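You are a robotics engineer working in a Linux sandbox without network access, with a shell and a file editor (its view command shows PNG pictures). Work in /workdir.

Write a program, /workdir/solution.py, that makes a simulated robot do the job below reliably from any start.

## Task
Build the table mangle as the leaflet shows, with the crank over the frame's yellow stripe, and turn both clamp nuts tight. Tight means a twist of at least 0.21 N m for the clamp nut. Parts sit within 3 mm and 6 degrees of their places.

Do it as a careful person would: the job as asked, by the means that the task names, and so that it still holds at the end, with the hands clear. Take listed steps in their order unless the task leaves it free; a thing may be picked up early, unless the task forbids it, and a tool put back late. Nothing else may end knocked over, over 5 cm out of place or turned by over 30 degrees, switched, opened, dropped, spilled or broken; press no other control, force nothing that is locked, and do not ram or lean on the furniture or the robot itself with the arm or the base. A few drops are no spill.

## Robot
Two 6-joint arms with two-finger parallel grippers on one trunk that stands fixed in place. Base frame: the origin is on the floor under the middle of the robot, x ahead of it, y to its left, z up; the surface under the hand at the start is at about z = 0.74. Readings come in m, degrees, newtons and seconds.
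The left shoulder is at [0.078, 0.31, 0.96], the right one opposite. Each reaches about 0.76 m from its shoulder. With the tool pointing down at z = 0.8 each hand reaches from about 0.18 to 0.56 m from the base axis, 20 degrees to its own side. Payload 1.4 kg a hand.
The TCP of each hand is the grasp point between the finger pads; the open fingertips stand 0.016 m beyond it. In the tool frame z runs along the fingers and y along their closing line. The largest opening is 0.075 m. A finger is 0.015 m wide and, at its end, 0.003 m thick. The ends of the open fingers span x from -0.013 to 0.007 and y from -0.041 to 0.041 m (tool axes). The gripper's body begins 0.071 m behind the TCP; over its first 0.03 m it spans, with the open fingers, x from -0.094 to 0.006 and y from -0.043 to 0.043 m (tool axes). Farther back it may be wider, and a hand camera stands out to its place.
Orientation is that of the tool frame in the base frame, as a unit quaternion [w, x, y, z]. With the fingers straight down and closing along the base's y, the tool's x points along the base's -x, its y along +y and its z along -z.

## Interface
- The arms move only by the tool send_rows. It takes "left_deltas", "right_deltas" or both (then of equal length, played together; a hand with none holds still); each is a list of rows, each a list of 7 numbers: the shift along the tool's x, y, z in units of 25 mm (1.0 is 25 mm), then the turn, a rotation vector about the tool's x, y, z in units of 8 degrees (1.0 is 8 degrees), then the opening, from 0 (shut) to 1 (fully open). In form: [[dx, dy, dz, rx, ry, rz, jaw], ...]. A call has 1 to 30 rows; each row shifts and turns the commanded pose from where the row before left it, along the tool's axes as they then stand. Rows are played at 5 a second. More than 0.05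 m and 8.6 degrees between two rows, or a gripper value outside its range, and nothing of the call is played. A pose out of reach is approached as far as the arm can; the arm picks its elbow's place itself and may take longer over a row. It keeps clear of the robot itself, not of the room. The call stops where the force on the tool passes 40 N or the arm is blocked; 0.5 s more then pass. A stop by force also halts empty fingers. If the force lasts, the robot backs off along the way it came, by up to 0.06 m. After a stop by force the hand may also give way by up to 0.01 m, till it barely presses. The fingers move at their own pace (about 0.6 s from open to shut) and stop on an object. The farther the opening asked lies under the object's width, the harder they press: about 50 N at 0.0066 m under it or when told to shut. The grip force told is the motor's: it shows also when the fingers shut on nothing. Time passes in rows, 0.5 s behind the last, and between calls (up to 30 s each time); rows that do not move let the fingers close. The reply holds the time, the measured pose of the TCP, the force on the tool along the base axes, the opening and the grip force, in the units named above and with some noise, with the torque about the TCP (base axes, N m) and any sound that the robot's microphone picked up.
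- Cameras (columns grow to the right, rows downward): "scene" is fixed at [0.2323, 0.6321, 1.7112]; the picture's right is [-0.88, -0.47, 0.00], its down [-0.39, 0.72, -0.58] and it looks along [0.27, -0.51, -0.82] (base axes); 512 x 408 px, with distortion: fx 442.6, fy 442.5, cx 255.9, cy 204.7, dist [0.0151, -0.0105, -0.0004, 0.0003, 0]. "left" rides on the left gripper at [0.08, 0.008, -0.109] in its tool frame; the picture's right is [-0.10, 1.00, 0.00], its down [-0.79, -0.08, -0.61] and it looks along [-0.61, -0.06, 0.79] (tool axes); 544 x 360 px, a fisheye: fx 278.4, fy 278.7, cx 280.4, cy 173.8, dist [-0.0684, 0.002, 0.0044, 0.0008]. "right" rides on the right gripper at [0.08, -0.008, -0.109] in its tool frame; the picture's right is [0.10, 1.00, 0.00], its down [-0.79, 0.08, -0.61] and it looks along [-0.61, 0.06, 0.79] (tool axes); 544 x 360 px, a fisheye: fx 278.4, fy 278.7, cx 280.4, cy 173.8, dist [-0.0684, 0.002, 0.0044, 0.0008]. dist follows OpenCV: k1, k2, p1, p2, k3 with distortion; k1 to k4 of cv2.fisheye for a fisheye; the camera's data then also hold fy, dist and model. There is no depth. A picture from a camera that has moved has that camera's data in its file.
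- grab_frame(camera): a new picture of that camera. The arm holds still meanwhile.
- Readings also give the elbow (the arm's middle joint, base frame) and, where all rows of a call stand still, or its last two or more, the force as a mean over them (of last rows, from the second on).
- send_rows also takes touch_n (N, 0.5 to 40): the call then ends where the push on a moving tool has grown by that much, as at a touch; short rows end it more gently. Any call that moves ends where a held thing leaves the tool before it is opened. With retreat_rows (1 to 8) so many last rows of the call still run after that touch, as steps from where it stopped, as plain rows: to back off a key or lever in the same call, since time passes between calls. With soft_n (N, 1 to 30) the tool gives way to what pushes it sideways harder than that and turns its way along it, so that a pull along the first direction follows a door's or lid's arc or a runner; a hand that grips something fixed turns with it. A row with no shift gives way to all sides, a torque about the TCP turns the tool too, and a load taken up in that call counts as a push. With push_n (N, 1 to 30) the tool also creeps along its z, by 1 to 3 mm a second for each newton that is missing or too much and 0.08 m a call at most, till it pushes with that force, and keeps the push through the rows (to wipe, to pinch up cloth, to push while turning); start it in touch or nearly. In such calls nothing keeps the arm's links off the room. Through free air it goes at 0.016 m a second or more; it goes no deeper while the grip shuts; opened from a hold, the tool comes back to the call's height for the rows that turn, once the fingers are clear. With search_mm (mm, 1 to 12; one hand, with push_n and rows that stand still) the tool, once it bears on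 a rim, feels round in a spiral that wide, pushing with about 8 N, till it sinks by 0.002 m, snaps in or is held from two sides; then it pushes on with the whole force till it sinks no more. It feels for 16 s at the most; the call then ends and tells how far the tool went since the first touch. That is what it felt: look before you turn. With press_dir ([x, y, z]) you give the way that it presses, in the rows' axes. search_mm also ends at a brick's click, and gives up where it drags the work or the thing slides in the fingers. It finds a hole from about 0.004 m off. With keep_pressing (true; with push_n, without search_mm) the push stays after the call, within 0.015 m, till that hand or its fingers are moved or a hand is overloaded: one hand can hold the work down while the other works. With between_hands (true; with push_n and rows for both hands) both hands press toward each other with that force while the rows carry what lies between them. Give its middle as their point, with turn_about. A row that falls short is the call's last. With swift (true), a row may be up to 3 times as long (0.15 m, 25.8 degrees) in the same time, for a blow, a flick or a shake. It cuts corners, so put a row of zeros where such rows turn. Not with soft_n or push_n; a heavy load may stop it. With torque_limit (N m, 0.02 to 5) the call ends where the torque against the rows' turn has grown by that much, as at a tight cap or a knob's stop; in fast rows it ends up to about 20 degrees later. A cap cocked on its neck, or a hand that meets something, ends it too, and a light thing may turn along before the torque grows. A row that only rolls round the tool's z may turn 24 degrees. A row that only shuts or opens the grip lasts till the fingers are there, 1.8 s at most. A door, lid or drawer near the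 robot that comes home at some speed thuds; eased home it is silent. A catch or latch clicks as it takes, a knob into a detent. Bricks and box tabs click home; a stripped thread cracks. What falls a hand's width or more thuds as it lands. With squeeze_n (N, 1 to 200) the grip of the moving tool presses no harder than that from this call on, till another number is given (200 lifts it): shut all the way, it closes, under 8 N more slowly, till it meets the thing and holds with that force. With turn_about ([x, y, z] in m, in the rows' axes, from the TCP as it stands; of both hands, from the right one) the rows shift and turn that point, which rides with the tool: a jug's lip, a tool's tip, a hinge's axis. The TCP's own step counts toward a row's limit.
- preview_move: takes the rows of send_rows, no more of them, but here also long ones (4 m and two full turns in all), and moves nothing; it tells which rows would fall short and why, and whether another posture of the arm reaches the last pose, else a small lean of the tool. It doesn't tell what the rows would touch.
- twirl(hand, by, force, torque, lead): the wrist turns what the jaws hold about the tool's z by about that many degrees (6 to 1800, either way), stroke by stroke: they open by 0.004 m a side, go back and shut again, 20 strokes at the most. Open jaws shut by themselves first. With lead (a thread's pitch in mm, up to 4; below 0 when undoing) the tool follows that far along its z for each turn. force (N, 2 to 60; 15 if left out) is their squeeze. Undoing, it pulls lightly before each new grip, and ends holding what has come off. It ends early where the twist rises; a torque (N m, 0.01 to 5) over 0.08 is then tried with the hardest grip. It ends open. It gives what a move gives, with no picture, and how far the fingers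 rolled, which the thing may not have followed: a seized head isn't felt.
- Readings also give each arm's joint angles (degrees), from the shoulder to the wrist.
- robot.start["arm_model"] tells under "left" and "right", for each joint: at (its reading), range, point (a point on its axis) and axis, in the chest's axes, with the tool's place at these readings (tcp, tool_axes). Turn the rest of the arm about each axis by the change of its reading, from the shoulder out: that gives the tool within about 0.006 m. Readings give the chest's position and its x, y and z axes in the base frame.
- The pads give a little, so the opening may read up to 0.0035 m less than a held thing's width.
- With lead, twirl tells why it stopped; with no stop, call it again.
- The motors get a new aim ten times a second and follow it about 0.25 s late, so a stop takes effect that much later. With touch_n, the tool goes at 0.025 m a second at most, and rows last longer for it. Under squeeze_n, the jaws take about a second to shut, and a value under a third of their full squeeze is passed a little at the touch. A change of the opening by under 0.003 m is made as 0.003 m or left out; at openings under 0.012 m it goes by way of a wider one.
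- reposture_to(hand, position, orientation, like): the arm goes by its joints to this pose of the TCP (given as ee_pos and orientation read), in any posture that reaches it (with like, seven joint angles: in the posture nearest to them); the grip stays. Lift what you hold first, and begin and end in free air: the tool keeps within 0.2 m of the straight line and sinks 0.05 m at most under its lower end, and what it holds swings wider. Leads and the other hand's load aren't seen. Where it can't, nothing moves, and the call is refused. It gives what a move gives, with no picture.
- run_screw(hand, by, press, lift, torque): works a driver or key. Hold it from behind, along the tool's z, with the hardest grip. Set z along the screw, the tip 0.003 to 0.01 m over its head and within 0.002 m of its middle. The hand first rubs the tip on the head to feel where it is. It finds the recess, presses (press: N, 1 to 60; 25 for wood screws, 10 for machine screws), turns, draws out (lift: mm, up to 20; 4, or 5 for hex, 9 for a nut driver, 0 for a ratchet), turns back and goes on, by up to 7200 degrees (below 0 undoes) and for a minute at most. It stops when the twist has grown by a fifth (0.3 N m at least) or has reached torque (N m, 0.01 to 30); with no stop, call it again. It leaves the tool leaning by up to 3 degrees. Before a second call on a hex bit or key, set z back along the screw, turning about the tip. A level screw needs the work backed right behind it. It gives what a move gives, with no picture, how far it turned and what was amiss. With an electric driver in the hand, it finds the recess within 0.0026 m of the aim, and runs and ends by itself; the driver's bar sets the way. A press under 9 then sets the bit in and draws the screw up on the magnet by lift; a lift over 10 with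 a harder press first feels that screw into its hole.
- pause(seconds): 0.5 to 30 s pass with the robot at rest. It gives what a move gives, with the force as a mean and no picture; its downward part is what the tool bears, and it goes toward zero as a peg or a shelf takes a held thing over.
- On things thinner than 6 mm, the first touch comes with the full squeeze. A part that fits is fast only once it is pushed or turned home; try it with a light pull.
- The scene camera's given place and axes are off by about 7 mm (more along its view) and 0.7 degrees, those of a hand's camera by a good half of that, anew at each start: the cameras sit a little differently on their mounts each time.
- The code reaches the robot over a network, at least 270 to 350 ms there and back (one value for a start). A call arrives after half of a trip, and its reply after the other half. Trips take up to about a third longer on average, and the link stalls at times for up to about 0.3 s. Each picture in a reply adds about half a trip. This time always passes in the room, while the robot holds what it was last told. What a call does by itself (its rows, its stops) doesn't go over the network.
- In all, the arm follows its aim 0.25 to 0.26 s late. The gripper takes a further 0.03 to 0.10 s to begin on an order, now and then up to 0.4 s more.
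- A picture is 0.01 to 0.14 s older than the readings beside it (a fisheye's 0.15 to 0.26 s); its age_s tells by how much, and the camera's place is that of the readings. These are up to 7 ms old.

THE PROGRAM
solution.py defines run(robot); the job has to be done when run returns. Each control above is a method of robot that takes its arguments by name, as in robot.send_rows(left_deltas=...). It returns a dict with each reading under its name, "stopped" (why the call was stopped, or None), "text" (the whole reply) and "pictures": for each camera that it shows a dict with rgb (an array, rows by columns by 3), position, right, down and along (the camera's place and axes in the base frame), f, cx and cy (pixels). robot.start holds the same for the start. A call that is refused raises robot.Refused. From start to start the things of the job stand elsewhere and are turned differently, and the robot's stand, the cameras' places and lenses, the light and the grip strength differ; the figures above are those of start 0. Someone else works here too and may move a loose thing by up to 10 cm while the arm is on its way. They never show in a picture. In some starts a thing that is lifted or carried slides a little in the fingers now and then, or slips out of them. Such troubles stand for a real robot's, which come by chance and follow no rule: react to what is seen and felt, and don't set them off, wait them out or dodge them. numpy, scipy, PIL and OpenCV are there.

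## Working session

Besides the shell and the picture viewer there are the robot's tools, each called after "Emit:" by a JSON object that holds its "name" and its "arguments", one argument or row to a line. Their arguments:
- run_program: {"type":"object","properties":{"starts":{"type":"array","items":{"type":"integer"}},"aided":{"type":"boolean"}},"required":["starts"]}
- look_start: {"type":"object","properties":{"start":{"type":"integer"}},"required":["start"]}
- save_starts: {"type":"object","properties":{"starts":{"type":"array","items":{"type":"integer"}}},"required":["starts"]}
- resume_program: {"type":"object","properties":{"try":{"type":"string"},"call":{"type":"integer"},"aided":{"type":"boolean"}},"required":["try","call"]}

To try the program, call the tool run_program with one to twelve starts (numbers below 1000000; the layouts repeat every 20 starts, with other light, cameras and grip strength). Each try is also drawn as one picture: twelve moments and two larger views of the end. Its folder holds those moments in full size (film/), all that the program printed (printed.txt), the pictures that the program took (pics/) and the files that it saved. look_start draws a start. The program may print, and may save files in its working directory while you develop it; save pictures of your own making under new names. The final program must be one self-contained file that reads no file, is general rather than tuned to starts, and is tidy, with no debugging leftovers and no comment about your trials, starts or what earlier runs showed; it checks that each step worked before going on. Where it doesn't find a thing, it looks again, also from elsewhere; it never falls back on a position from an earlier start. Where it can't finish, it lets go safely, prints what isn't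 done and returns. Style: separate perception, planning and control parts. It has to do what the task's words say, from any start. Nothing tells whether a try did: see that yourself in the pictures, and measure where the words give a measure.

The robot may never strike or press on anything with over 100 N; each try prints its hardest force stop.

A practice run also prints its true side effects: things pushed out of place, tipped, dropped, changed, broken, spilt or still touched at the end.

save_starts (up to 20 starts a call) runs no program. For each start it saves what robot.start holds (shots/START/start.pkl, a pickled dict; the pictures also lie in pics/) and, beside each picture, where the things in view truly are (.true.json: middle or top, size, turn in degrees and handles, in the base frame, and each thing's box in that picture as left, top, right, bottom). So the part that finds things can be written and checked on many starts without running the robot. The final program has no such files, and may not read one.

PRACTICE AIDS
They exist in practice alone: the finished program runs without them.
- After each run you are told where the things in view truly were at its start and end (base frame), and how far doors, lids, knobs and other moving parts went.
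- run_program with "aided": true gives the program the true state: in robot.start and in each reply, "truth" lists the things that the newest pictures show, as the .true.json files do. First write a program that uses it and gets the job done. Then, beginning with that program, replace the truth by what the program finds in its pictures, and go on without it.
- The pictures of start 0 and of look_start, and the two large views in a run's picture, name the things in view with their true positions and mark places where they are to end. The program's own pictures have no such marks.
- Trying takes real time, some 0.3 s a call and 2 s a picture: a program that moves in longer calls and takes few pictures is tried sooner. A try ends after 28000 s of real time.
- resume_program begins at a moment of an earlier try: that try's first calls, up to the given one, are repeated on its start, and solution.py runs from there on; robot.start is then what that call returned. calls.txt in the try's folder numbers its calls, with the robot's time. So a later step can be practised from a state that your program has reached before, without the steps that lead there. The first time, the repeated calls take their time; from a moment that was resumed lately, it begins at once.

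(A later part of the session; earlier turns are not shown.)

View /workdir/v/a.png

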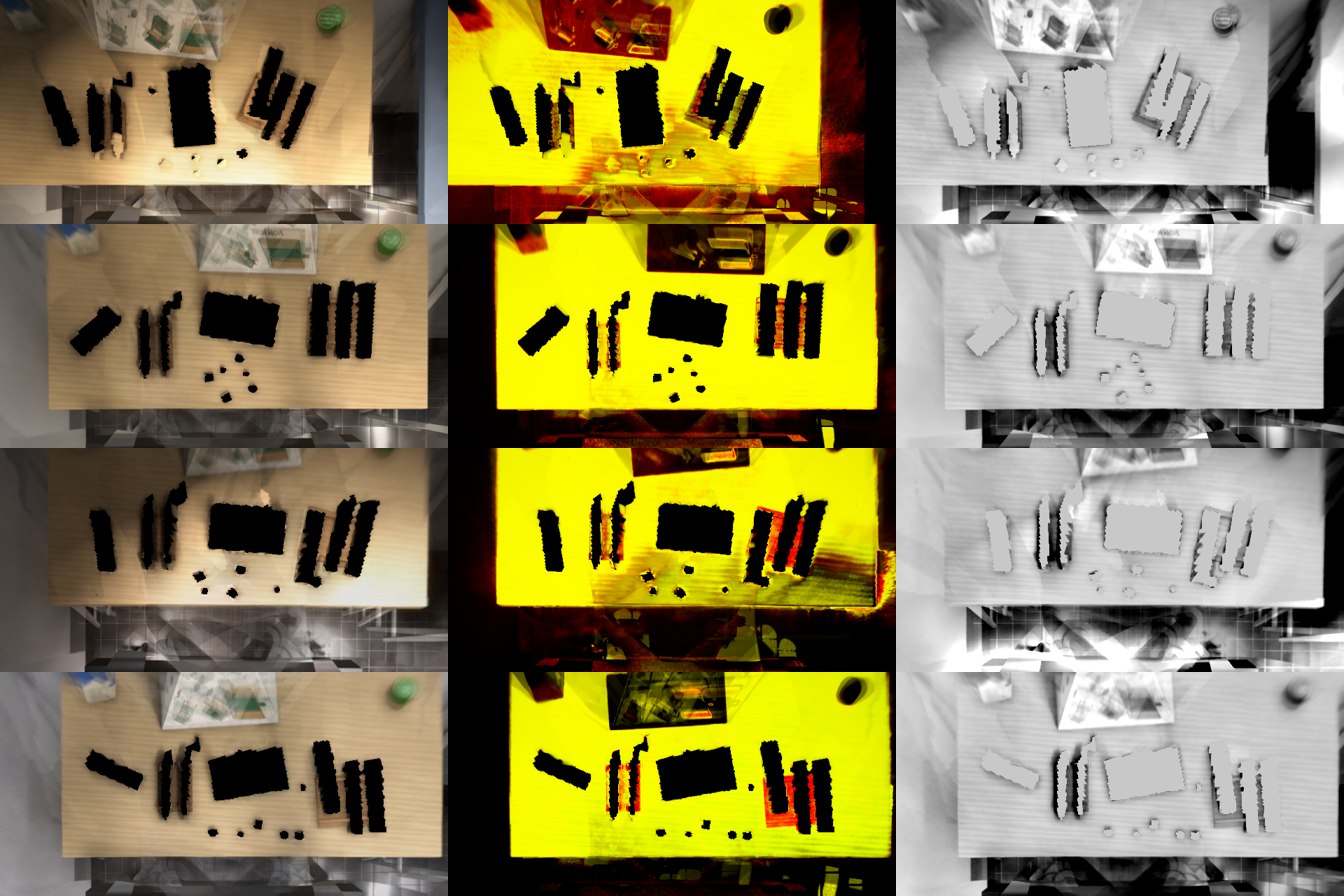

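```bash
cd /workdir && wc -l src/*.py && cat src/g1_ground.py
```

```text
   116 src/a_geometry.py
    76 src/b_kinematics.py
   104 src/c_solids.py
   136 src/d_shapes.py
   241 src/e_vision.py
   203 src/f_belief.py
   184 src/g1_ground.py
   152 src/g2_sight.py
   462 src/h_planning.py
   153 src/i_control.py
   604 src/j_job.py
    76 src/x_base.py
    59 src/x_params.py
   233 src/z_dev.py
  2799 total
# ======================================================================================
# Perception: the table as the pictures of a survey show it from above
# ======================================================================================

class Ground:
    """Maps, in cells on the plane of the table, of where the table is and where tall things stand."""

    CELL, CORNER, CELLS = 0.0025, np.array([0.1, -0.8]), (320, 640)

    def __init__(self, table, tall):
        self.table, self.bare = table, table & ~tall
        self.tall_distance = self.distances(~tall)

    @classmethod
    def places(cls, height):
        x, y = (np.indices(cls.CELLS) + 0.5) * cls.CELL + cls.CORNER[:, None, None]
        return np.dstack([x, y, np.full_like(x, TABLE + height)]).astype("f4")

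    @classmethod
    def distances(cls, free):
        return cv2.distanceTransform(free.astype("u1"), cv2.DIST_L2, 5) * cls.CELL

    @classmethod
    def lookup(cls, image, points):
        cells = np.clip(((points[..., :2] - cls.CORNER) / cls.CELL).astype(int), 0, np.array(cls.CELLS) - 1)
        return image[cells[..., 0], cells[..., 1]]

    @classmethod
    def footprint(cls, bodies):
        taken = np.zeros(cls.CELLS, "u1")
        for shape, T in bodies:
            for solid in shape.solids:
                cells = (apply(T, solid.points)[:, :2] - cls.CORNER) / cls.CELL
                cv2.fillConvexPoly(taken, cv2.convexHull(cells[:, ::-1].astype("i4")), 1)
        return taken > 0

    def spare(self, bodies):
        """How far each cell is from the bodies and from the end of the bare table."""
        return self.distances(self.bare & ~self.footprint(bodies))

    def from_tall(self, points):
        return self.lookup(self.tall_distance, points[points[:, 2] < TABLE + 0.3]).min(initial=1.0)


def edge_field(image, floor):
    """The direction of edges as a doubled angle, so that their sign doesn't count."""
    dx, dy = (np.atleast_3d(cv2.Sobel(image, -1, d, 1 - d)) / 8 for d in (1, 0))
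    field = np.dstack([np.sum(dx * dx - dy * dy, 2), np.sum(2 * dx * dy, 2)])
    return field / (np.sum(dx * dx + dy * dy, 2) + floor ** 2)[..., None]


def likeness(contrast, paint):
    """How much (0 to 1) a contrast with the table looks like that of a paint."""
    expected = PAINT_TONES[paint] - PAINT_TONES[PAINT["table"]]
    along, size = np.maximum(contrast @ unit(expected), 0), np.sum(contrast ** 2, -1)
    if paint == PAINT["pine"]:
        return np.clip(1 + contrast[..., 0] / 0.15, 0, 1.3)
    return (along ** 2 / (size + (0.2 * np.linalg.norm(expected) + 0.02) ** 2)) ** 3


class View:
    """A picture of a survey: how it differs from bare wood, and which of it is of use."""

    COARSE = 4

    def __init__(self, picture):
        self.picture = picture
        pixels = (np.dstack(np.meshgrid(*(np.arange(n // self.COARSE) for n in picture.size))) + 0.5) * self.COARSE
        self.rays, self.inside = picture.rays(pixels), picture.inside(pixels)
        self.cover(picture.own)
        coarse = cv2.resize(picture.tone, self.inside.shape[::-1], interpolation=cv2.INTER_AREA)
        weight = self.clear * woodenness(coarse)
        self.hue = np.percentile(coarse[weight >= weight.max() / 2], 60, axis=0)[1:]
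        for _ in range(3):
            sums = cv2.GaussianBlur(np.dstack([coarse * weight[..., None], weight]), (0, 0), 9)
            wood = (sums[..., :3] + 1e-4 * np.median(coarse, (0, 1))) / (sums[..., 3:] + 1e-4)
            weight = self.clear * woodenness(coarse) * np.exp(-np.sum((coarse - wood) ** 2, 2) / 0.15 ** 2)
        self.contrast = picture.tone - cv2.resize(wood, picture.size)

    def cover(self, bodies):
        clear = self.inside & (cast(bodies, self.rays.reshape(-1, 3))[0].reshape(self.inside.shape) == 0)
        self.clear = cv2.erode(clear.astype("f4"), np.ones((3, 3)))

    def agreement(self, kind, T, others):
        """How much the telling paint of a kind, at T in the camera, stands out there; 0 if it is hidden."""
        ratings = [0.0]
        for solid in (solid for solid in kind.shape.solids if solid.paint == kind.mark):
            middle = solid.points.mean(0)
            inner, outer = (solid.points + middle) / 2, solid.points + 5 * MM * unit(solid.points - middle)
            rays = unit(apply(T, np.vstack([inner, outer])))
            nearness, paints, _ = cast([(kind.shape, T)], rays)
            pixels = self.picture.project(rays)
            shows = (nearness >= cast(others, rays)[0]) & self.picture.inside(pixels)
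            alike = likeness(self.picture.sample(self.contrast, pixels[None])[0], kind.mark)
            on, off = alike[shows & (paints == kind.mark)], alike[shows & (paints != kind.mark)]
            if len(on) > 1 and len(off) > 1:
                ratings.append(on.mean() - off.mean() - 0.15)
        return sum(ratings) / max(len(ratings) - 1, 1)

    def look_up(self, points):
        """The pixels of points, given by rows and columns, and how well each is seen."""
        X = apply(inv(self.picture.T).astype("f4"), points)
        pixels = self.picture.project(X)
        clear = self.picture.inside(pixels) * self.picture.sample(self.clear, pixels / self.COARSE - 0.5)
        return pixels, clear * (0.1 / np.sum(X * X, -1)) ** 2


def woodenness(tone, hue=(0.22, 0.42), tolerance=(0.26, 0.24)):
    """How much (0 to 1) a tone looks like the table's, which strong light may bleach."""
    alike = np.exp(-np.sum(((tone[..., 1:] - hue) / tolerance) ** 4, -1))
    return np.maximum(alike, np.clip((tone[..., 0] - 3.58) / 0.05, 0, 1)).astype("f4")


def from_above(views, height, features):
    """The mean over the views of `features(view, pixels)` at each cell of a level plane."""
    total, weights, places = 0, 0, Ground.places(height)
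    for view in views:
        pixels, weight = view.look_up(places)
        total, weights = total + features(view, pixels) * weight[..., None], weights + weight
    return (total / (weights[..., None] + 0.003)).astype("f4")


def map_ground(views, known, front):
    """The table is the stretch of wood; what else isn't wood behind the line `front` stands tall."""
    def features(view, pixels):
        tone = view.picture.sample(view.picture.tone, pixels)
        return np.dstack([woodenness(tone), 1 - woodenness(tone, view.hue, (0.2, 0.33 * view.hue[1]))])

    wood, strange = np.moveaxis(from_above(views, 0, features) > 0.45, 2, 0)
    wood, table = wood | Ground.footprint(known), np.zeros(Ground.CELLS, bool)
    spans = (np.flatnonzero(share > share.max() / 2) for share in (wood.mean(1), wood.mean(0)))
    table[tuple(slice(span[0] + 2, span[-1] - 2) for span in spans)] = True
    strange &= table & (Ground.places(0)[..., 0] > front) & (Ground.distances(~Ground.footprint(known)) > 0.03)
    tall = cv2.morphologyEx(strange.astype("u1"), cv2.MORPH_OPEN, np.ones((17, 17)))
    tall = cv2.morphologyEx(tall, cv2.MORPH_CLOSE, np.ones((41, 41)))
    for contour in cv2.findContours(tall, cv2.RETR_EXTERNAL, cv2.CHAIN_APPROX_SIMPLE)[0]:
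        cv2.fillConvexPoly(tall, cv2.convexHull(contour), 1)
    return Ground(table, (tall > 0) & (Ground.distances(~Ground.footprint(known)) > 0.03))


def stencils(kind, yaws, paints):
    """For each yaw, weights round the middle of a kind, seen from above, for its paints and its edges."""
    half = int(kind.shape.radius / Ground.CELL) + 6
    size = (2 * half + 1,) * 2
    cells = np.dstack([*(np.indices(size) - half) * Ground.CELL, np.full(size, -3.0)])
    nearness, painted, _ = (a.reshape(*size, -1)[..., 0] for a in kind.shape.cast(3 * UP, cells.reshape(-1, 3) / 3))
    layers = [np.where(nearness > 0, np.minimum(3.01 - 1 / np.maximum(nearness, 0.1), 0.03), 0)]
    for paint, width in zip(paints, (12 * MM, 6 * MM)):
        body = (painted == paint) & (nearness > 0)
        ring = ~body & (Ground.distances(~body) < width)
        layers.append(body / body.sum() - ring / ring.sum())
    for yaw in yaws:
        turned = cv2.warpAffine(np.dstack(layers).astype("f4"), cv2.getRotationMatrix2D((half, half), float(yaw), 1), size)
        edges = edge_field(cv2.GaussianBlur(turned[..., 0], (0, 0), 1.0), 1.5 * MM)
        yield np.dstack([turned[..., 1:], edges / np.sum(edges ** 2)])


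def likely_places(views, kind, perch, table, allowed, count):
    """Ratings and poses at which the views show the colour and outline of a kind, the best first."""
    paints = [kind.paint] + [kind.mark] * (kind is BOARD)

    def features(view, pixels):
        contrast = view.picture.sample(view.contrast, pixels)
        return np.dstack([*(likeness(contrast, paint) for paint in paints), edge_field(contrast, 0.03)])

    maps = from_above(views, perch + (kind.level or min(kind.shape.high[2], 0.012)), features)
    maps *= Ground.distances(table)[..., None] > 8 * MM
    yaws = np.arange(0, 180, 180 if kind.spin == 2 else 15 if kind.small else 2 if kind is BOARD else 4)
    ratings = [sum(cv2.filter2D(maps[..., k], -1, weights[..., k]) for k in range(maps.shape[2]))
               for weights in stencils(kind, yaws, paints)]
    rating, yaw = np.max(ratings, 0) * allowed, yaws[np.argmax(ratings, 0)]
    places, found = Ground.places(perch + kind.level), []
    for _ in range(count):
        cell = np.unravel_index(rating.argmax(), rating.shape)
        T = pose(rz(yaw[cell]), places[cell])
        found.append((rating[cell], T))
        rating[np.all(np.abs(apply(inv(T), places)[..., :2]) < np.maximum(0.2 * kind.shape.high[:2], 0.016), -1)] = 0
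    return found


def ways_to_lie(kind, T):
    """The poses that a thing may have at a likely place."""
    rolls = (74, -74) if kind is CRANK_ROLLER else (0,)
    return [T @ pose(rz(flip) @ rx(roll)) for flip in ((0,) if kind.reversible else (0, 180)) for roll in rolls]
```

```bash
cd /workdir && cat src/g2_sight.py
```

```text
# ======================================================================================
# Perception: keeping track of the things
# ======================================================================================

SUPPORTS = {RACK: (BOARD, BAR), ROLLER_REST: (CRANK_ROLLER, PRESSURE_ROLLER)}
BULKY = (FRAME, BAR, PAN, PRESSURE_ROLLER, CRANK_ROLLER)
SEARCH_ORDER = (*BULKY, SPRING, NUT, BOARD, BLOCK, *SUPPORTS)
SURE, PLAUSIBLE = 0.85, 0.45


class Sight:
    """Takes pictures and keeps the belief about the arms and the things up to date."""

    def __init__(self, robot, belief, rigs):
        self.robot, self.belief, self.rigs = robot, belief, rigs
        self.things = [Thing(belief, kind) for kind in SEARCH_ORDER for _ in kind.seats or [None]]
        self.frame, self.frame_misses = self.things[0], 0
        self.ground = Ground(np.ones(Ground.CELLS, bool), np.zeros(Ground.CELLS, bool))

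    def missing(self):
        """The things of the job whose place isn't known."""
        return [thing for thing in self.things if thing.lost and thing.kind not in SUPPORTS]

    def look(self, rig, fingers=False):
        picture = Picture(self.robot.grab_frame(camera=rig.side)["pictures"][rig.side])
        picture.rig, picture.reading = rig, picture.T @ inv(rig.mount)
        picture.hands = {each: (each.shape, each.joints.q) for each in self.rigs}
        return self.place(picture, fingers)

    def place(self, picture, fingers=False):
        """Works out where a hand's picture was taken from, by the frame where that is in view."""
        rig, hand = picture.rig, picture.hands[picture.rig][0]
        rig.follow(picture.reading)
        if fingers:
            fit = Fit(picture, hand, inv(rig.camera.T), rig.hand.doubt(rig.camera), [])
            if fit.score > 0.45:
                self.belief.learn(rig.camera, rig.hand, fit)
        picture.own = [(hand, inv(rig.camera.T))]
        if not self.frame.lost:
            score = self.spot(picture, self.frame, lying(FRAME, self.frame.T, 10, 4))
            if score is not None:
                self.frame_misses = 0 if score > 0.3 else self.frame_misses + 1
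        picture.T = rig.camera.pose()
        return picture

    def others(self, picture, thing):
        """What else the picture shows, with poses in its camera."""
        C = inv(picture.rig.camera.pose())
        hands = [(shape, C @ rig.tool_at(q)) for rig, (shape, q) in picture.hands.items() if rig is not picture.rig]
        return picture.own + hands + [(other.kind.shape, C @ other.pose())
                                      for other in self.things if other is not thing and not other.lost]

    def spot(self, picture, thing, wider=None):
        """Fits a thing where it is believed to be, and learns from that. If the view is good but the fit
        is not, the thing may have shifted by the covariance `wider`.

        Returns the score, or 0 if the thing isn't there, or None if the picture can't tell."""
        camera, others = picture.rig.camera, self.others(picture, thing)
        T, doubt = thing.seen_from(camera)[0], thing.doubt(camera)
        fit = Fit(picture, thing.kind.shape, T, doubt, others)
        least, plenty = (50, 200) if thing is self.frame else (12, 12)
        good_view = np.sum(Outline(picture, thing.kind.shape, T, others).scale < 4) >= plenty
        if wider is not None and good_view and (fit.score < 0.55 or fit.surprise > 3.5):
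            shifted = Fit(picture, thing.kind.shape, T, doubt + wider, others)
            needed = max(0.38, fit.score + 0.1 - 0.03 * max(fit.surprise - 1, 0))
            needed = 0.2 + (needed - 0.2) * max(1, min(fit.count / max(shifted.count, 1), 1.5))
            if shifted.count >= plenty and shifted.score > needed and shifted.surprise < 4:
                thing.loosen(wider)
                fit = shifted
        seen = fit.count >= least and fit.surprise < 5.5 and fit.score > (0.25 if fit.surprise < 3 else 0.35)
        if seen:
            self.belief.learn(camera, thing, fit)
            return fit.score
        return 0 if good_view else None

    def try_out(self, thing, T, cov, views):
        """Puts a thing at T and fits it in the views that show it best. Returns how well that goes."""
        probes = apply(T, thing.kind.shape.probes)[None]
        thing.put(None, T, cov)
        ratings = []
        for view in sorted(views, key=lambda view: -view.look_up(probes)[1].sum())[:4]:
            picture = view.picture
            picture.rig.follow(picture.reading)
            score = self.spot(picture, thing) or 0
            ratings.append(score and score + 0.5 * view.agreement(
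                thing.kind, thing.seen_from(picture.rig.camera)[0], self.others(picture, thing)))
            if ratings == [0, 0]:
                break
        return np.mean(ratings)

    def cover_known(self, views):
        for view in views:
            view.picture.rig.follow(view.picture.reading)
            view.cover([body for body in self.others(view.picture, None)
                        if all(body[0] is not kind.shape for kind in SUPPORTS)])

    def candidates(self, thing, views):
        """Ratings, poses and their covariances for a thing anywhere on the table, the best first."""
        kind, ground, trials = thing.kind, self.ground, []
        allowed = Ground.distances(ground.table if kind in BULKY else ground.bare) > 0.02
        if kind in SUPPORTS:
            borne = [other.body for other in self.things if other.kind in SUPPORTS[kind] and not other.lost]
            allowed &= Ground.distances(~Ground.footprint(borne)) < 0.06
        for rank, (perch, slack) in enumerate(kind.perches):
            places = likely_places(views, kind, perch * MM, ground.table, allowed, 2 if kind is FRAME else 4)
            for rating, place in places:
                for T in ways_to_lie(kind, place) if rating > 0.6 * places[0][0] else ():
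                    with self.belief.on_trial():
                        self.dbg = rating - rank / 3
                        rated = self.try_out(thing, T, somewhere_near(kind, slack), views) + 0.3 * rating - 0.1 * rank
                        trials.append((rated, pose(thing.T[:3, :3], (*thing.T[:2, 3], T[2, 3])), slack))
            if max((trial[0] for trial in trials), default=0) > SURE:
                break
        return sorted(trials, key=lambda trial: -trial[0])

    def find(self, thing, views):
        """Searches the whole table for a thing. Returns the poses that call for a closer look."""
        self.cover_known(views)
        trials = self.candidates(thing, views)
        if not trials:
            return []
        rating, T, slack = trials[0]
        if rating > PLAUSIBLE:
            thing.lost = not self.try_out(thing, T, somewhere_near(thing.kind, slack), views)
        rivals = [other for rated, other, _ in trials if rated > rating - 0.2 and gap(T, other)[0] > 0.06]
        return [] if rating > SURE and not thing.lost else [T, *rivals[:1]]

    def take_stock(self, pictures):
        """Finds what is missing in the pictures of a survey, and maps the table.

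        Returns the parts that are in doubt, each with the poses that it may have."""
        now = {rig: forward(rig.side, rig.joints.q) for rig in self.rigs}
        views, doubts = [View(picture) for picture in pictures], {}
        if self.frame.lost:
            self.find(self.frame, views)
            for picture in pictures + pictures:
                self.place(picture)
        if not self.frame.lost:
            for bulky in (True, False):
                self.chart(views)
                for thing in self.things:
                    if thing.lost and (thing.kind in BULKY) == bulky:
                        doubts[thing] = self.find(thing, views)
            self.chart(views)
        for rig, T in now.items():
            rig.follow(T)
        return {thing: poses for thing, poses in doubts.items() if poses and thing.kind not in SUPPORTS}

    def chart(self, views):
        self.cover_known(views)
        known = [thing.body for thing in self.things if not thing.lost]
        self.ground = map_ground(views, known, self.frame.T[0, 3] + 0.08)
```

```bash
cd /workdir && sed -n 1,330p src/j_job.py
```

```text
# ======================================================================================
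# The job
# ======================================================================================

# Where the left camera looks from, and its tool's yaw and tilt; the right one mirrors them.
SURVEY_VIEWS = [((0.22, 0.30, 1.12), -35, -5), ((0.27, 0.12, 1.11), -10, 0), ((0.33, 0.24, 1.11), -85, -10),
                ((0.44, 0.38, 1.07), -70, 10), ((0.26, 0.30, 1.10), 45, -5), ((0.20, 0.38, 1.12), 0, -10)]
AT_REST = np.array([28, 0, 86, 78, 0, 0.0])
PATIENCE = 7
HAUL_FORCE, RUB_FORCE = 13, 3
RUB_RADII = np.array([1.5, 4.5, 6, 7.5, 9, 10.5, 12]) * MM
TIGHT = 0.30


def seated(kind, T, seat):
    """The pose at the seat that is nearest to T among those that are as good as the seat itself."""
    if kind.spin is None:
        ways = [seat @ turn for _, turn in variants(kind)]
        return min(ways, key=lambda way: gap(way, T)[1])
    have, want = T[:3, kind.spin], seat[:3, kind.spin]
    if kind.reversible and have @ want < 0:
        want = -want
    swing = np.cross(have, want)
    return pose(rot(unit(swing) * math.atan2(np.linalg.norm(swing), have @ want)) @ T[:3, :3], seat[:3, 3])


def ends_of(kind):
    return np.array([[kind.ends, 0, 0], [-kind.ends, 0, 0]])


class Job:
    def __init__(self, robot):
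        belief = Belief()
        self.arms = [Arm(belief, side, robot.start) for side in SIDES]
        self.drive, self.sight = Drive(robot, self.arms), Sight(robot, belief, self.arms)
        self.frame_placed, self.surveys, self.random = False, 0, np.random.default_rng(0)

    # ---- what is where ----------------------------------------------------------------

    @property
    def frame(self):
        return self.sight.frame

    def parts(self, *kinds):
        return [thing for thing in self.sight.things if thing.kind in kinds]

    def loose(self):
        """The parts that are still to be fitted, in the leaflet's order."""
        return [part for kind in STEPS for part in self.parts(kind) if part.parent is not self.frame]

    def room(self, *without):
        bodies = [thing.body for thing in self.sight.things if thing not in without and not thing.lost]
        return Room(self.sight.ground, bodies + [(UNSEEN, np.eye(4))] * self.frame.lost)

    def seat_room(self, kind, F):
        """The frame at F with the parts that go in before this kind."""
        before = STEPS[:STEPS.index(kind)]
        return Room(self.sight.ground, [(FRAME.shape, F)] + [(k.shape, F @ seat) for k in before for seat in k.seats])

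    def share_out_seats(self, F):
        for kind in STEPS:
            parts = sorted(self.parts(kind), key=lambda part: part.pose()[1, 3])
            for part, seat in zip(parts, sorted(kind.seats, key=lambda seat: (F @ seat)[1, 3] - 0.5 * (F @ seat)[0, 3])):
                part.seat = seat

    # ---- moving about -----------------------------------------------------------------

    def other(self, arm):
        return self.arms[1 - self.arms.index(arm)]

    def room_for(self, arm, *without):
        other = self.other(arm)
        return self.room(arm.held, *without).plus(arm_bodies(other, other.joints.q, other.opening) +
                                                  [(UPPER_ARM_SHAPE, links(other.side, other.joints.q)[1])])

    def path_to(self, arm, H):
        load = arm.held and (arm.held.kind.shape, arm.held.T)
        goal = arm.joints_for(H)
        return joint_room(goal) > 0.5 and plan_path(arm, self.room_for(arm), goal, max(arm.opening, arm.jaw), load)

    def travel(self, arm, H, settle=False):
        """Goes to a pose round whatever is in the way."""
        path = self.path_to(arm, H) or self.withdraw(self.other(arm)) and self.path_to(arm, H)
        if not path:
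            raise Setback(f"no way for the {arm.side} arm")
        self.drive.follow(arm, path, settle)

    def withdraw(self, arm):
        """Takes an idle arm out of the way. Returns whether it has moved."""
        rest = arm.tool_at(AT_REST * [SIDES[arm.side], 1, 1, 1, 1, 1])
        path = gap(arm.hand.pose(), rest)[0] > 0.08 and not arm.held and self.path_to(arm, rest)
        if path:
            self.drive.follow(arm, path)
        return bool(path)

    def rise(self, arm, height):
        self.drive.move(arm, arm.line(shift(z=height) @ arm.hand.pose(), 0.012))

    def turn_to(self, arm, thing, skip=0, T=None):
        """Takes a camera to where it has a good view of a thing. Returns whether it got there."""
        T = thing.pose() if T is None else T
        for H in vantages(arm, thing.kind.shape, T, self.room_for(arm, thing))[skip:skip + 4]:
            path = self.path_to(arm, H)
            if path:
                self.drive.follow(arm, path)
                return True
        return False

    def overview(self):
        """Pictures of the whole table by both hands, from other places each time."""
        pictures = []
        for arm in self.arms:
            self.withdraw(self.other(arm))
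            arm.jaw, mirror = 0.05, SIDES[arm.side]
            for (x, y, z), yaw, tilt in SURVEY_VIEWS:
                R = tool_axes(mirror * yaw + self.random.uniform(-12, 12) * bool(self.surveys), tilt)
                path = self.path_to(arm, pose(R, (x, mirror * y, z) - R @ arm.mount[:3, 3]))
                if path:
                    self.drive.follow(arm, path)
                    pictures.append(self.sight.look(arm, fingers=True))
        self.surveys += 1
        return pictures

    def close_ups(self, thing, T):
        """Pictures of a thing, should it be at T, from two places by the nearer hand."""
        arm = self.arms[int(T[1, 3] < 0)]
        self.withdraw(self.other(arm))
        return [self.sight.look(arm) for skip in (0, 6) if self.turn_to(arm, thing, skip, T)]

    def survey(self):
        """Looks for whatever is missing, and takes a closer look at what is in doubt."""
        pictures = self.overview()
        doubts = self.sight.take_stock(pictures)
        for thing, poses in doubts.items():
            pictures += [picture for T in poses for picture in self.close_ups(thing, T)]
        if doubts:
            for thing in doubts:
                thing.lost = True
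            self.sight.take_stock(pictures)

    # ---- taking and leaving parts -----------------------------------------------------

    def look_around(self, arm, thing, wider):
        """Looks for a thing from other places than the present one. Returns whether it is there."""
        return any(self.turn_to(arm, thing, skip) and self.sight.spot(self.sight.look(arm), thing, wider)
                   for skip in (0, 5))

    def check_frame(self):
        """Makes sure of where the frame stands, from where there is a good view of it."""
        arm = self.arms[int(self.frame.T[1, 3] < 0)]
        self.withdraw(self.other(arm))
        for skip, doubt in ((0, 0), (3, 12)):
            self.frame.loosen(lying(FRAME, self.frame.T, doubt, doubt / 3))
            if self.turn_to(arm, self.frame, skip):
                self.sight.frame_misses = 1
                self.sight.look(arm)
            if not self.sight.frame_misses:
                return
        self.frame.lost = True
        self.frame_placed = any(thing.parent is self.frame for thing in self.sight.things)
        raise Setback("the frame isn't where it was")

    def mind_frame(self, misses=2):
        if self.sight.frame_misses >= misses:
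            raise Setback("the frame seems to have moved")

    def take(self, part, transfer):
        kind, before, arm, planned = part.kind, part.pose(), transfer.rig, transfer.take
        hold = inv(upright(kind, before)) @ planned
        part.tried.append((arm, transfer.hold))
        self.withdraw(self.other(arm))
        arm.jaw, arm.hold = kind.width + PLAY_TO_TAKE, transfer.hold
        self.travel(arm, shift(z=HOVER) @ planned, settle=True)
        if not self.sight.spot(self.sight.look(arm), part, lying(kind, before, 6, 6)):
            part.lost = not self.look_around(arm, part, lying(kind, before, 8, 8))
            if part.lost:
                raise Setback(f"a {kind.name} isn't where it was")
            self.travel(arm, shift(z=HOVER) @ planned, settle=True)
        H = upright(kind, part.pose()) @ hold
        if np.any(np.greater(gap(H, planned), (0.008, 10))):
            raise Setback(f"a {kind.name} has moved")
        self.drive.move(arm, arm.line(H, 0.006, shift(z=HOVER) @ H), settle=True)
        self.drive.align(arm, H, np.zeros((1, 3)), 1.3 * MM, tries=2)
        if gap(arm.hand.pose(), H)[0] > 4 * MM:
            raise Setback(f"the fingers didn't get round a {kind.name}")
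        self.drive.set_jaws({arm: 0.0}, squeeze_n=kind.squeeze)
        if abs(arm.opening - kind.width + MM) > 4 * MM:
            raise Setback(f"the fingers didn't close on a {kind.name}")
        part.hand_over(arm.hand, np.zeros((6, 6)))
        part.T[1, 3] = 0
        part.loosen(self.grip_doubt(part, 0.6, 1.5))
        arm.held = part
        self.rise(arm, HOVER)
        self.check_held(arm)

    @staticmethod
    def grip_doubt(part, millimetres, degrees):
        return in_own_axes(part.kind, part.T[:3, :3].T, spread(millimetres, degrees))

    def check_held(self, arm, watcher=None):
        """Sees how the part sits in the fingers."""
        part = arm.held
        part.loosen(self.grip_doubt(part, 0.25, 0.3))
        if not arm.holds():
            raise Setback(f"a {part.kind.name} slipped out")
        for eye in (arm, watcher) if watcher else (arm,):
            self.sight.spot(self.sight.look(eye), part, self.grip_doubt(part, 4, 7))

    def let_go(self, arm, parent, rise):
        part = arm.held
        self.drive.relax(arm)
        arm.held = None
        self.drive.set_jaws({arm: part.kind.width + PLAY_TO_LEAVE})
        T = part.pose()
        part.put(parent, inv(parent.pose()) @ T if parent else T,
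                 in_own_axes(part.kind, np.eye(3), spread(1.5, np.array([2, 1, 1]) if part.kind.ends > 0.05 else 2.5)))
        self.rise(arm, rise)

    def set_down(self, arm, transfer):
        """Leaves the part on the table."""
        part, spot = arm.held, transfer.site.T
        self.travel(arm, shift(z=HOVER) @ transfer.leave)
        self.check_held(arm)
        T = seated(part.kind, transfer.leave @ part.T, spot)
        T[2, 3] += TABLE - apply(T, part.kind.shape.corners)[:, 2].min()
        self.lower(arm, T @ inv(part.T))
        self.let_go(arm, None, HOVER)
        T = seated(part.kind, part.pose(), pose(rz(heading(part.pose())), (*part.pose()[:2, 3], spot[2, 3])))
        part.put(None, T, lying(part.kind, T, 2, 3))
        part.lost = not self.sight.spot(self.sight.look(arm), part, lying(part.kind, T, 6, 8))

    def put_aside(self, arm):
        """Leaves what the hand holds on the nearest free spot."""
        part = arm.held
        transfer = way_down(arm, part.kind, arm.hold, self.room(part), part.pose()[:3, 3])
        if not transfer:
            raise Setback(f"no place for a {part.kind.name}")
        self.withdraw(self.other(arm))
        self.set_down(arm, transfer)

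    def lower(self, arm, H):
        """Goes straight down to H, and a little further so that the part bears lightly."""
        height = arm.hand.pose()[2, 3] - H[2, 3]
        qs = arm.line(shift(z=-3 * MM) @ H, 0.004, shift(z=height) @ H)
        bearing = np.clip(np.arange(len(qs))[::-1] / 3, 0, 1)
        orders = [arm.order_for(q, bearing=share) for q, share in zip(qs, bearing)]
        self.drive.bear(arm, dithered(orders) + fading(orders[-1], 8, 2.0))

    def rest_on(self, arm, top):
        """Sets the part down lightly on what it meets at about the tool's pose `top`."""
        touch, press = arm.order_for(arm.aim(shift(z=-1.5 * MM) @ top)), arm.order_for(arm.aim(top), -RUB_FORCE * UP)
        self.drive.bear(arm, [*np.linspace(arm.order, touch, 4)[1:], *dithered(np.linspace(touch, press, 5)[1:]),
                              *fading(press, 3, 2.0)])

    def rub(self, arm, top, radii, settle=False):
        """Rubs the part round on what it rests on. Friction keeps it well inside the ordered radii."""
        middle, push, spiral = (top @ arm.held.T)[:3, 3], -RUB_FORCE * UP, []
        for radius, angle in zip(np.linspace(*radii, 12), np.arange(12) * 30 + radii[0] / MM * 240):
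            sway = pose(rz(radius / 0.0065 * math.sin(math.radians(1.6 * angle))), radius * rz(angle)[0] + middle)
            spiral.append(arm.order_for(arm.aim(sway @ shift(*-middle) @ top), push))
        self.drive.bear(arm, dithered(spiral) + (fading(arm.order_for(arm.aim(top), push), 6, 2.0) if settle else []))

    def slide_down(self, arm, H):
        """Lowers a part that has entered its seat to H, in stages. Returns False where it catches."""
        height = arm.hand.pose()[2, 3] - H[2, 3]
        for stage in np.linspace(height, 3 * MM, int((height + 0.02) / 0.03) + 1)[1:]:
            qs = arm.line(shift(z=stage) @ H, 0.003, shift(z=arm.hand.pose()[2, 3] - H[2, 3]) @ H)
            self.drive.bear(arm, dithered([arm.order_for(q) for q in qs]) + fading(arm.order_for(qs[-1]), 6, 2.0))
            if arm.hand.pose()[2, 3] - H[2, 3] > stage + 6 * MM:
                return False
        self.rest_on(arm, H)
        self.rub(arm, H, (4 * MM, 3 * MM), settle=True)
        return True

    def offset_from_seat(self, part):
        """How far each end of the part is from its place: sideways and upward."""
        T = inv(self.frame.pose()) @ part.pose()
        miss = apply(T, ends_of(part.kind)) - apply(seated(part.kind, T, part.seat), ends_of(part.kind))
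        return np.linalg.norm(miss[:, :2], axis=1).max(), miss[:, 2].max()

    def bring_over(self, arm, transfer, watcher):
        """Lines the part up just above where it goes in. Returns the tool's pose with it seated."""
        part, kind = arm.held, arm.held.kind
        for tolerance in (1.2 * MM, 2.5 * MM, 2.5 * MM):
            self.check_held(arm, watcher)
            self.mind_frame()
            H = seated(kind, transfer.leave @ part.T, self.frame.pose() @ part.seat) @ inv(part.T)
            over = shift(z=kind.entry - part.seat[2, 3] + 3.5 * MM) @ H
            if not self.drive.align(arm, over, apply(part.T, ends_of(kind)), tolerance, tries=2):
                break
        return H

    def feel_in(self, arm, H):
        """Rubs the part on the rim of its seat and follows it down. Returns whether it went in."""
        part = arm.held
        ends, rim = apply(part.T, ends_of(part.kind)), shift(z=part.kind.entry - part.seat[2, 3]) @ H
        self.rest_on(arm, rim)
        for radii in (*zip(RUB_RADII, RUB_RADII[1:]), (RUB_RADII[-1], 3 * MM), None):
            miss = apply(arm.hand.pose(), ends) - apply(rim, ends)
            if np.linalg.norm(miss[:, :2], axis=1).max() > 9 * MM:
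                break
            if miss[:, 2].max() < -2.5 * MM and miss[:, 2].mean() < -3.5 * MM:
                return self.slide_down(arm, shift(*miss.mean(0) * [0.6, 0.6, 0]) @ H)
            if radii:
                self.rub(arm, rim, radii)
        return False

    def lean_on(self, arm, H, force):
        """Pushes sideways from H, bearing down a little. Returns where the held part comes to rest."""
        order = arm.order_for(arm.aim(H), force - RUB_FORCE * UP)
        self.drive.bear(arm, dithered(np.linspace(arm.order, order, 7)[1:]) + fading(order, 6, 2.0))
        return arm.held.pose()[:3, 3]

    def lay_in(self, arm, transfer):
        """Sets the pan's near edge into the recess, centres it there by feel and lets it tip in."""
        pan, F = arm.held, self.frame.pose()
        along, inward = F[:3, 0], F[:3, 1] * np.sign(F[0, 1])
        self.travel(arm, shift(z=transfer.site.rise) @ transfer.leave, settle=True)
        self.check_held(arm)
        self.mind_frame()
        H = shift(*7 * MM * inward) @ seated(PAN, transfer.leave @ pan.T, transfer.site.T) @ inv(pan.T)
        self.drive.align(arm, shift(z=9 * MM) @ H, apply(pan.T, ends_of(PAN)), 2.5 * MM, tries=2)
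        self.rest_on(arm, H)
        stops = [self.lean_on(arm, shift(*way * 6 * MM * along) @ H, way * 5 * along) @ along for way in (1, -1, 1)]
        middle = np.mean(stops[1:]) - (H @ pan.T)[:3, 3] @ along
        if not 2 * MM < stops[2] - stops[1] < 13 * MM:
            raise Setback("the drip pan doesn't go in")
        H = shift(*middle * along) @ H
        self.drive.move(arm, arm.line(shift(z=2.5 * MM) @ H, 0.003), settle=True)
        self.lean_on(arm, shift(*-7 * MM * inward) @ H, -3 * inward)
```

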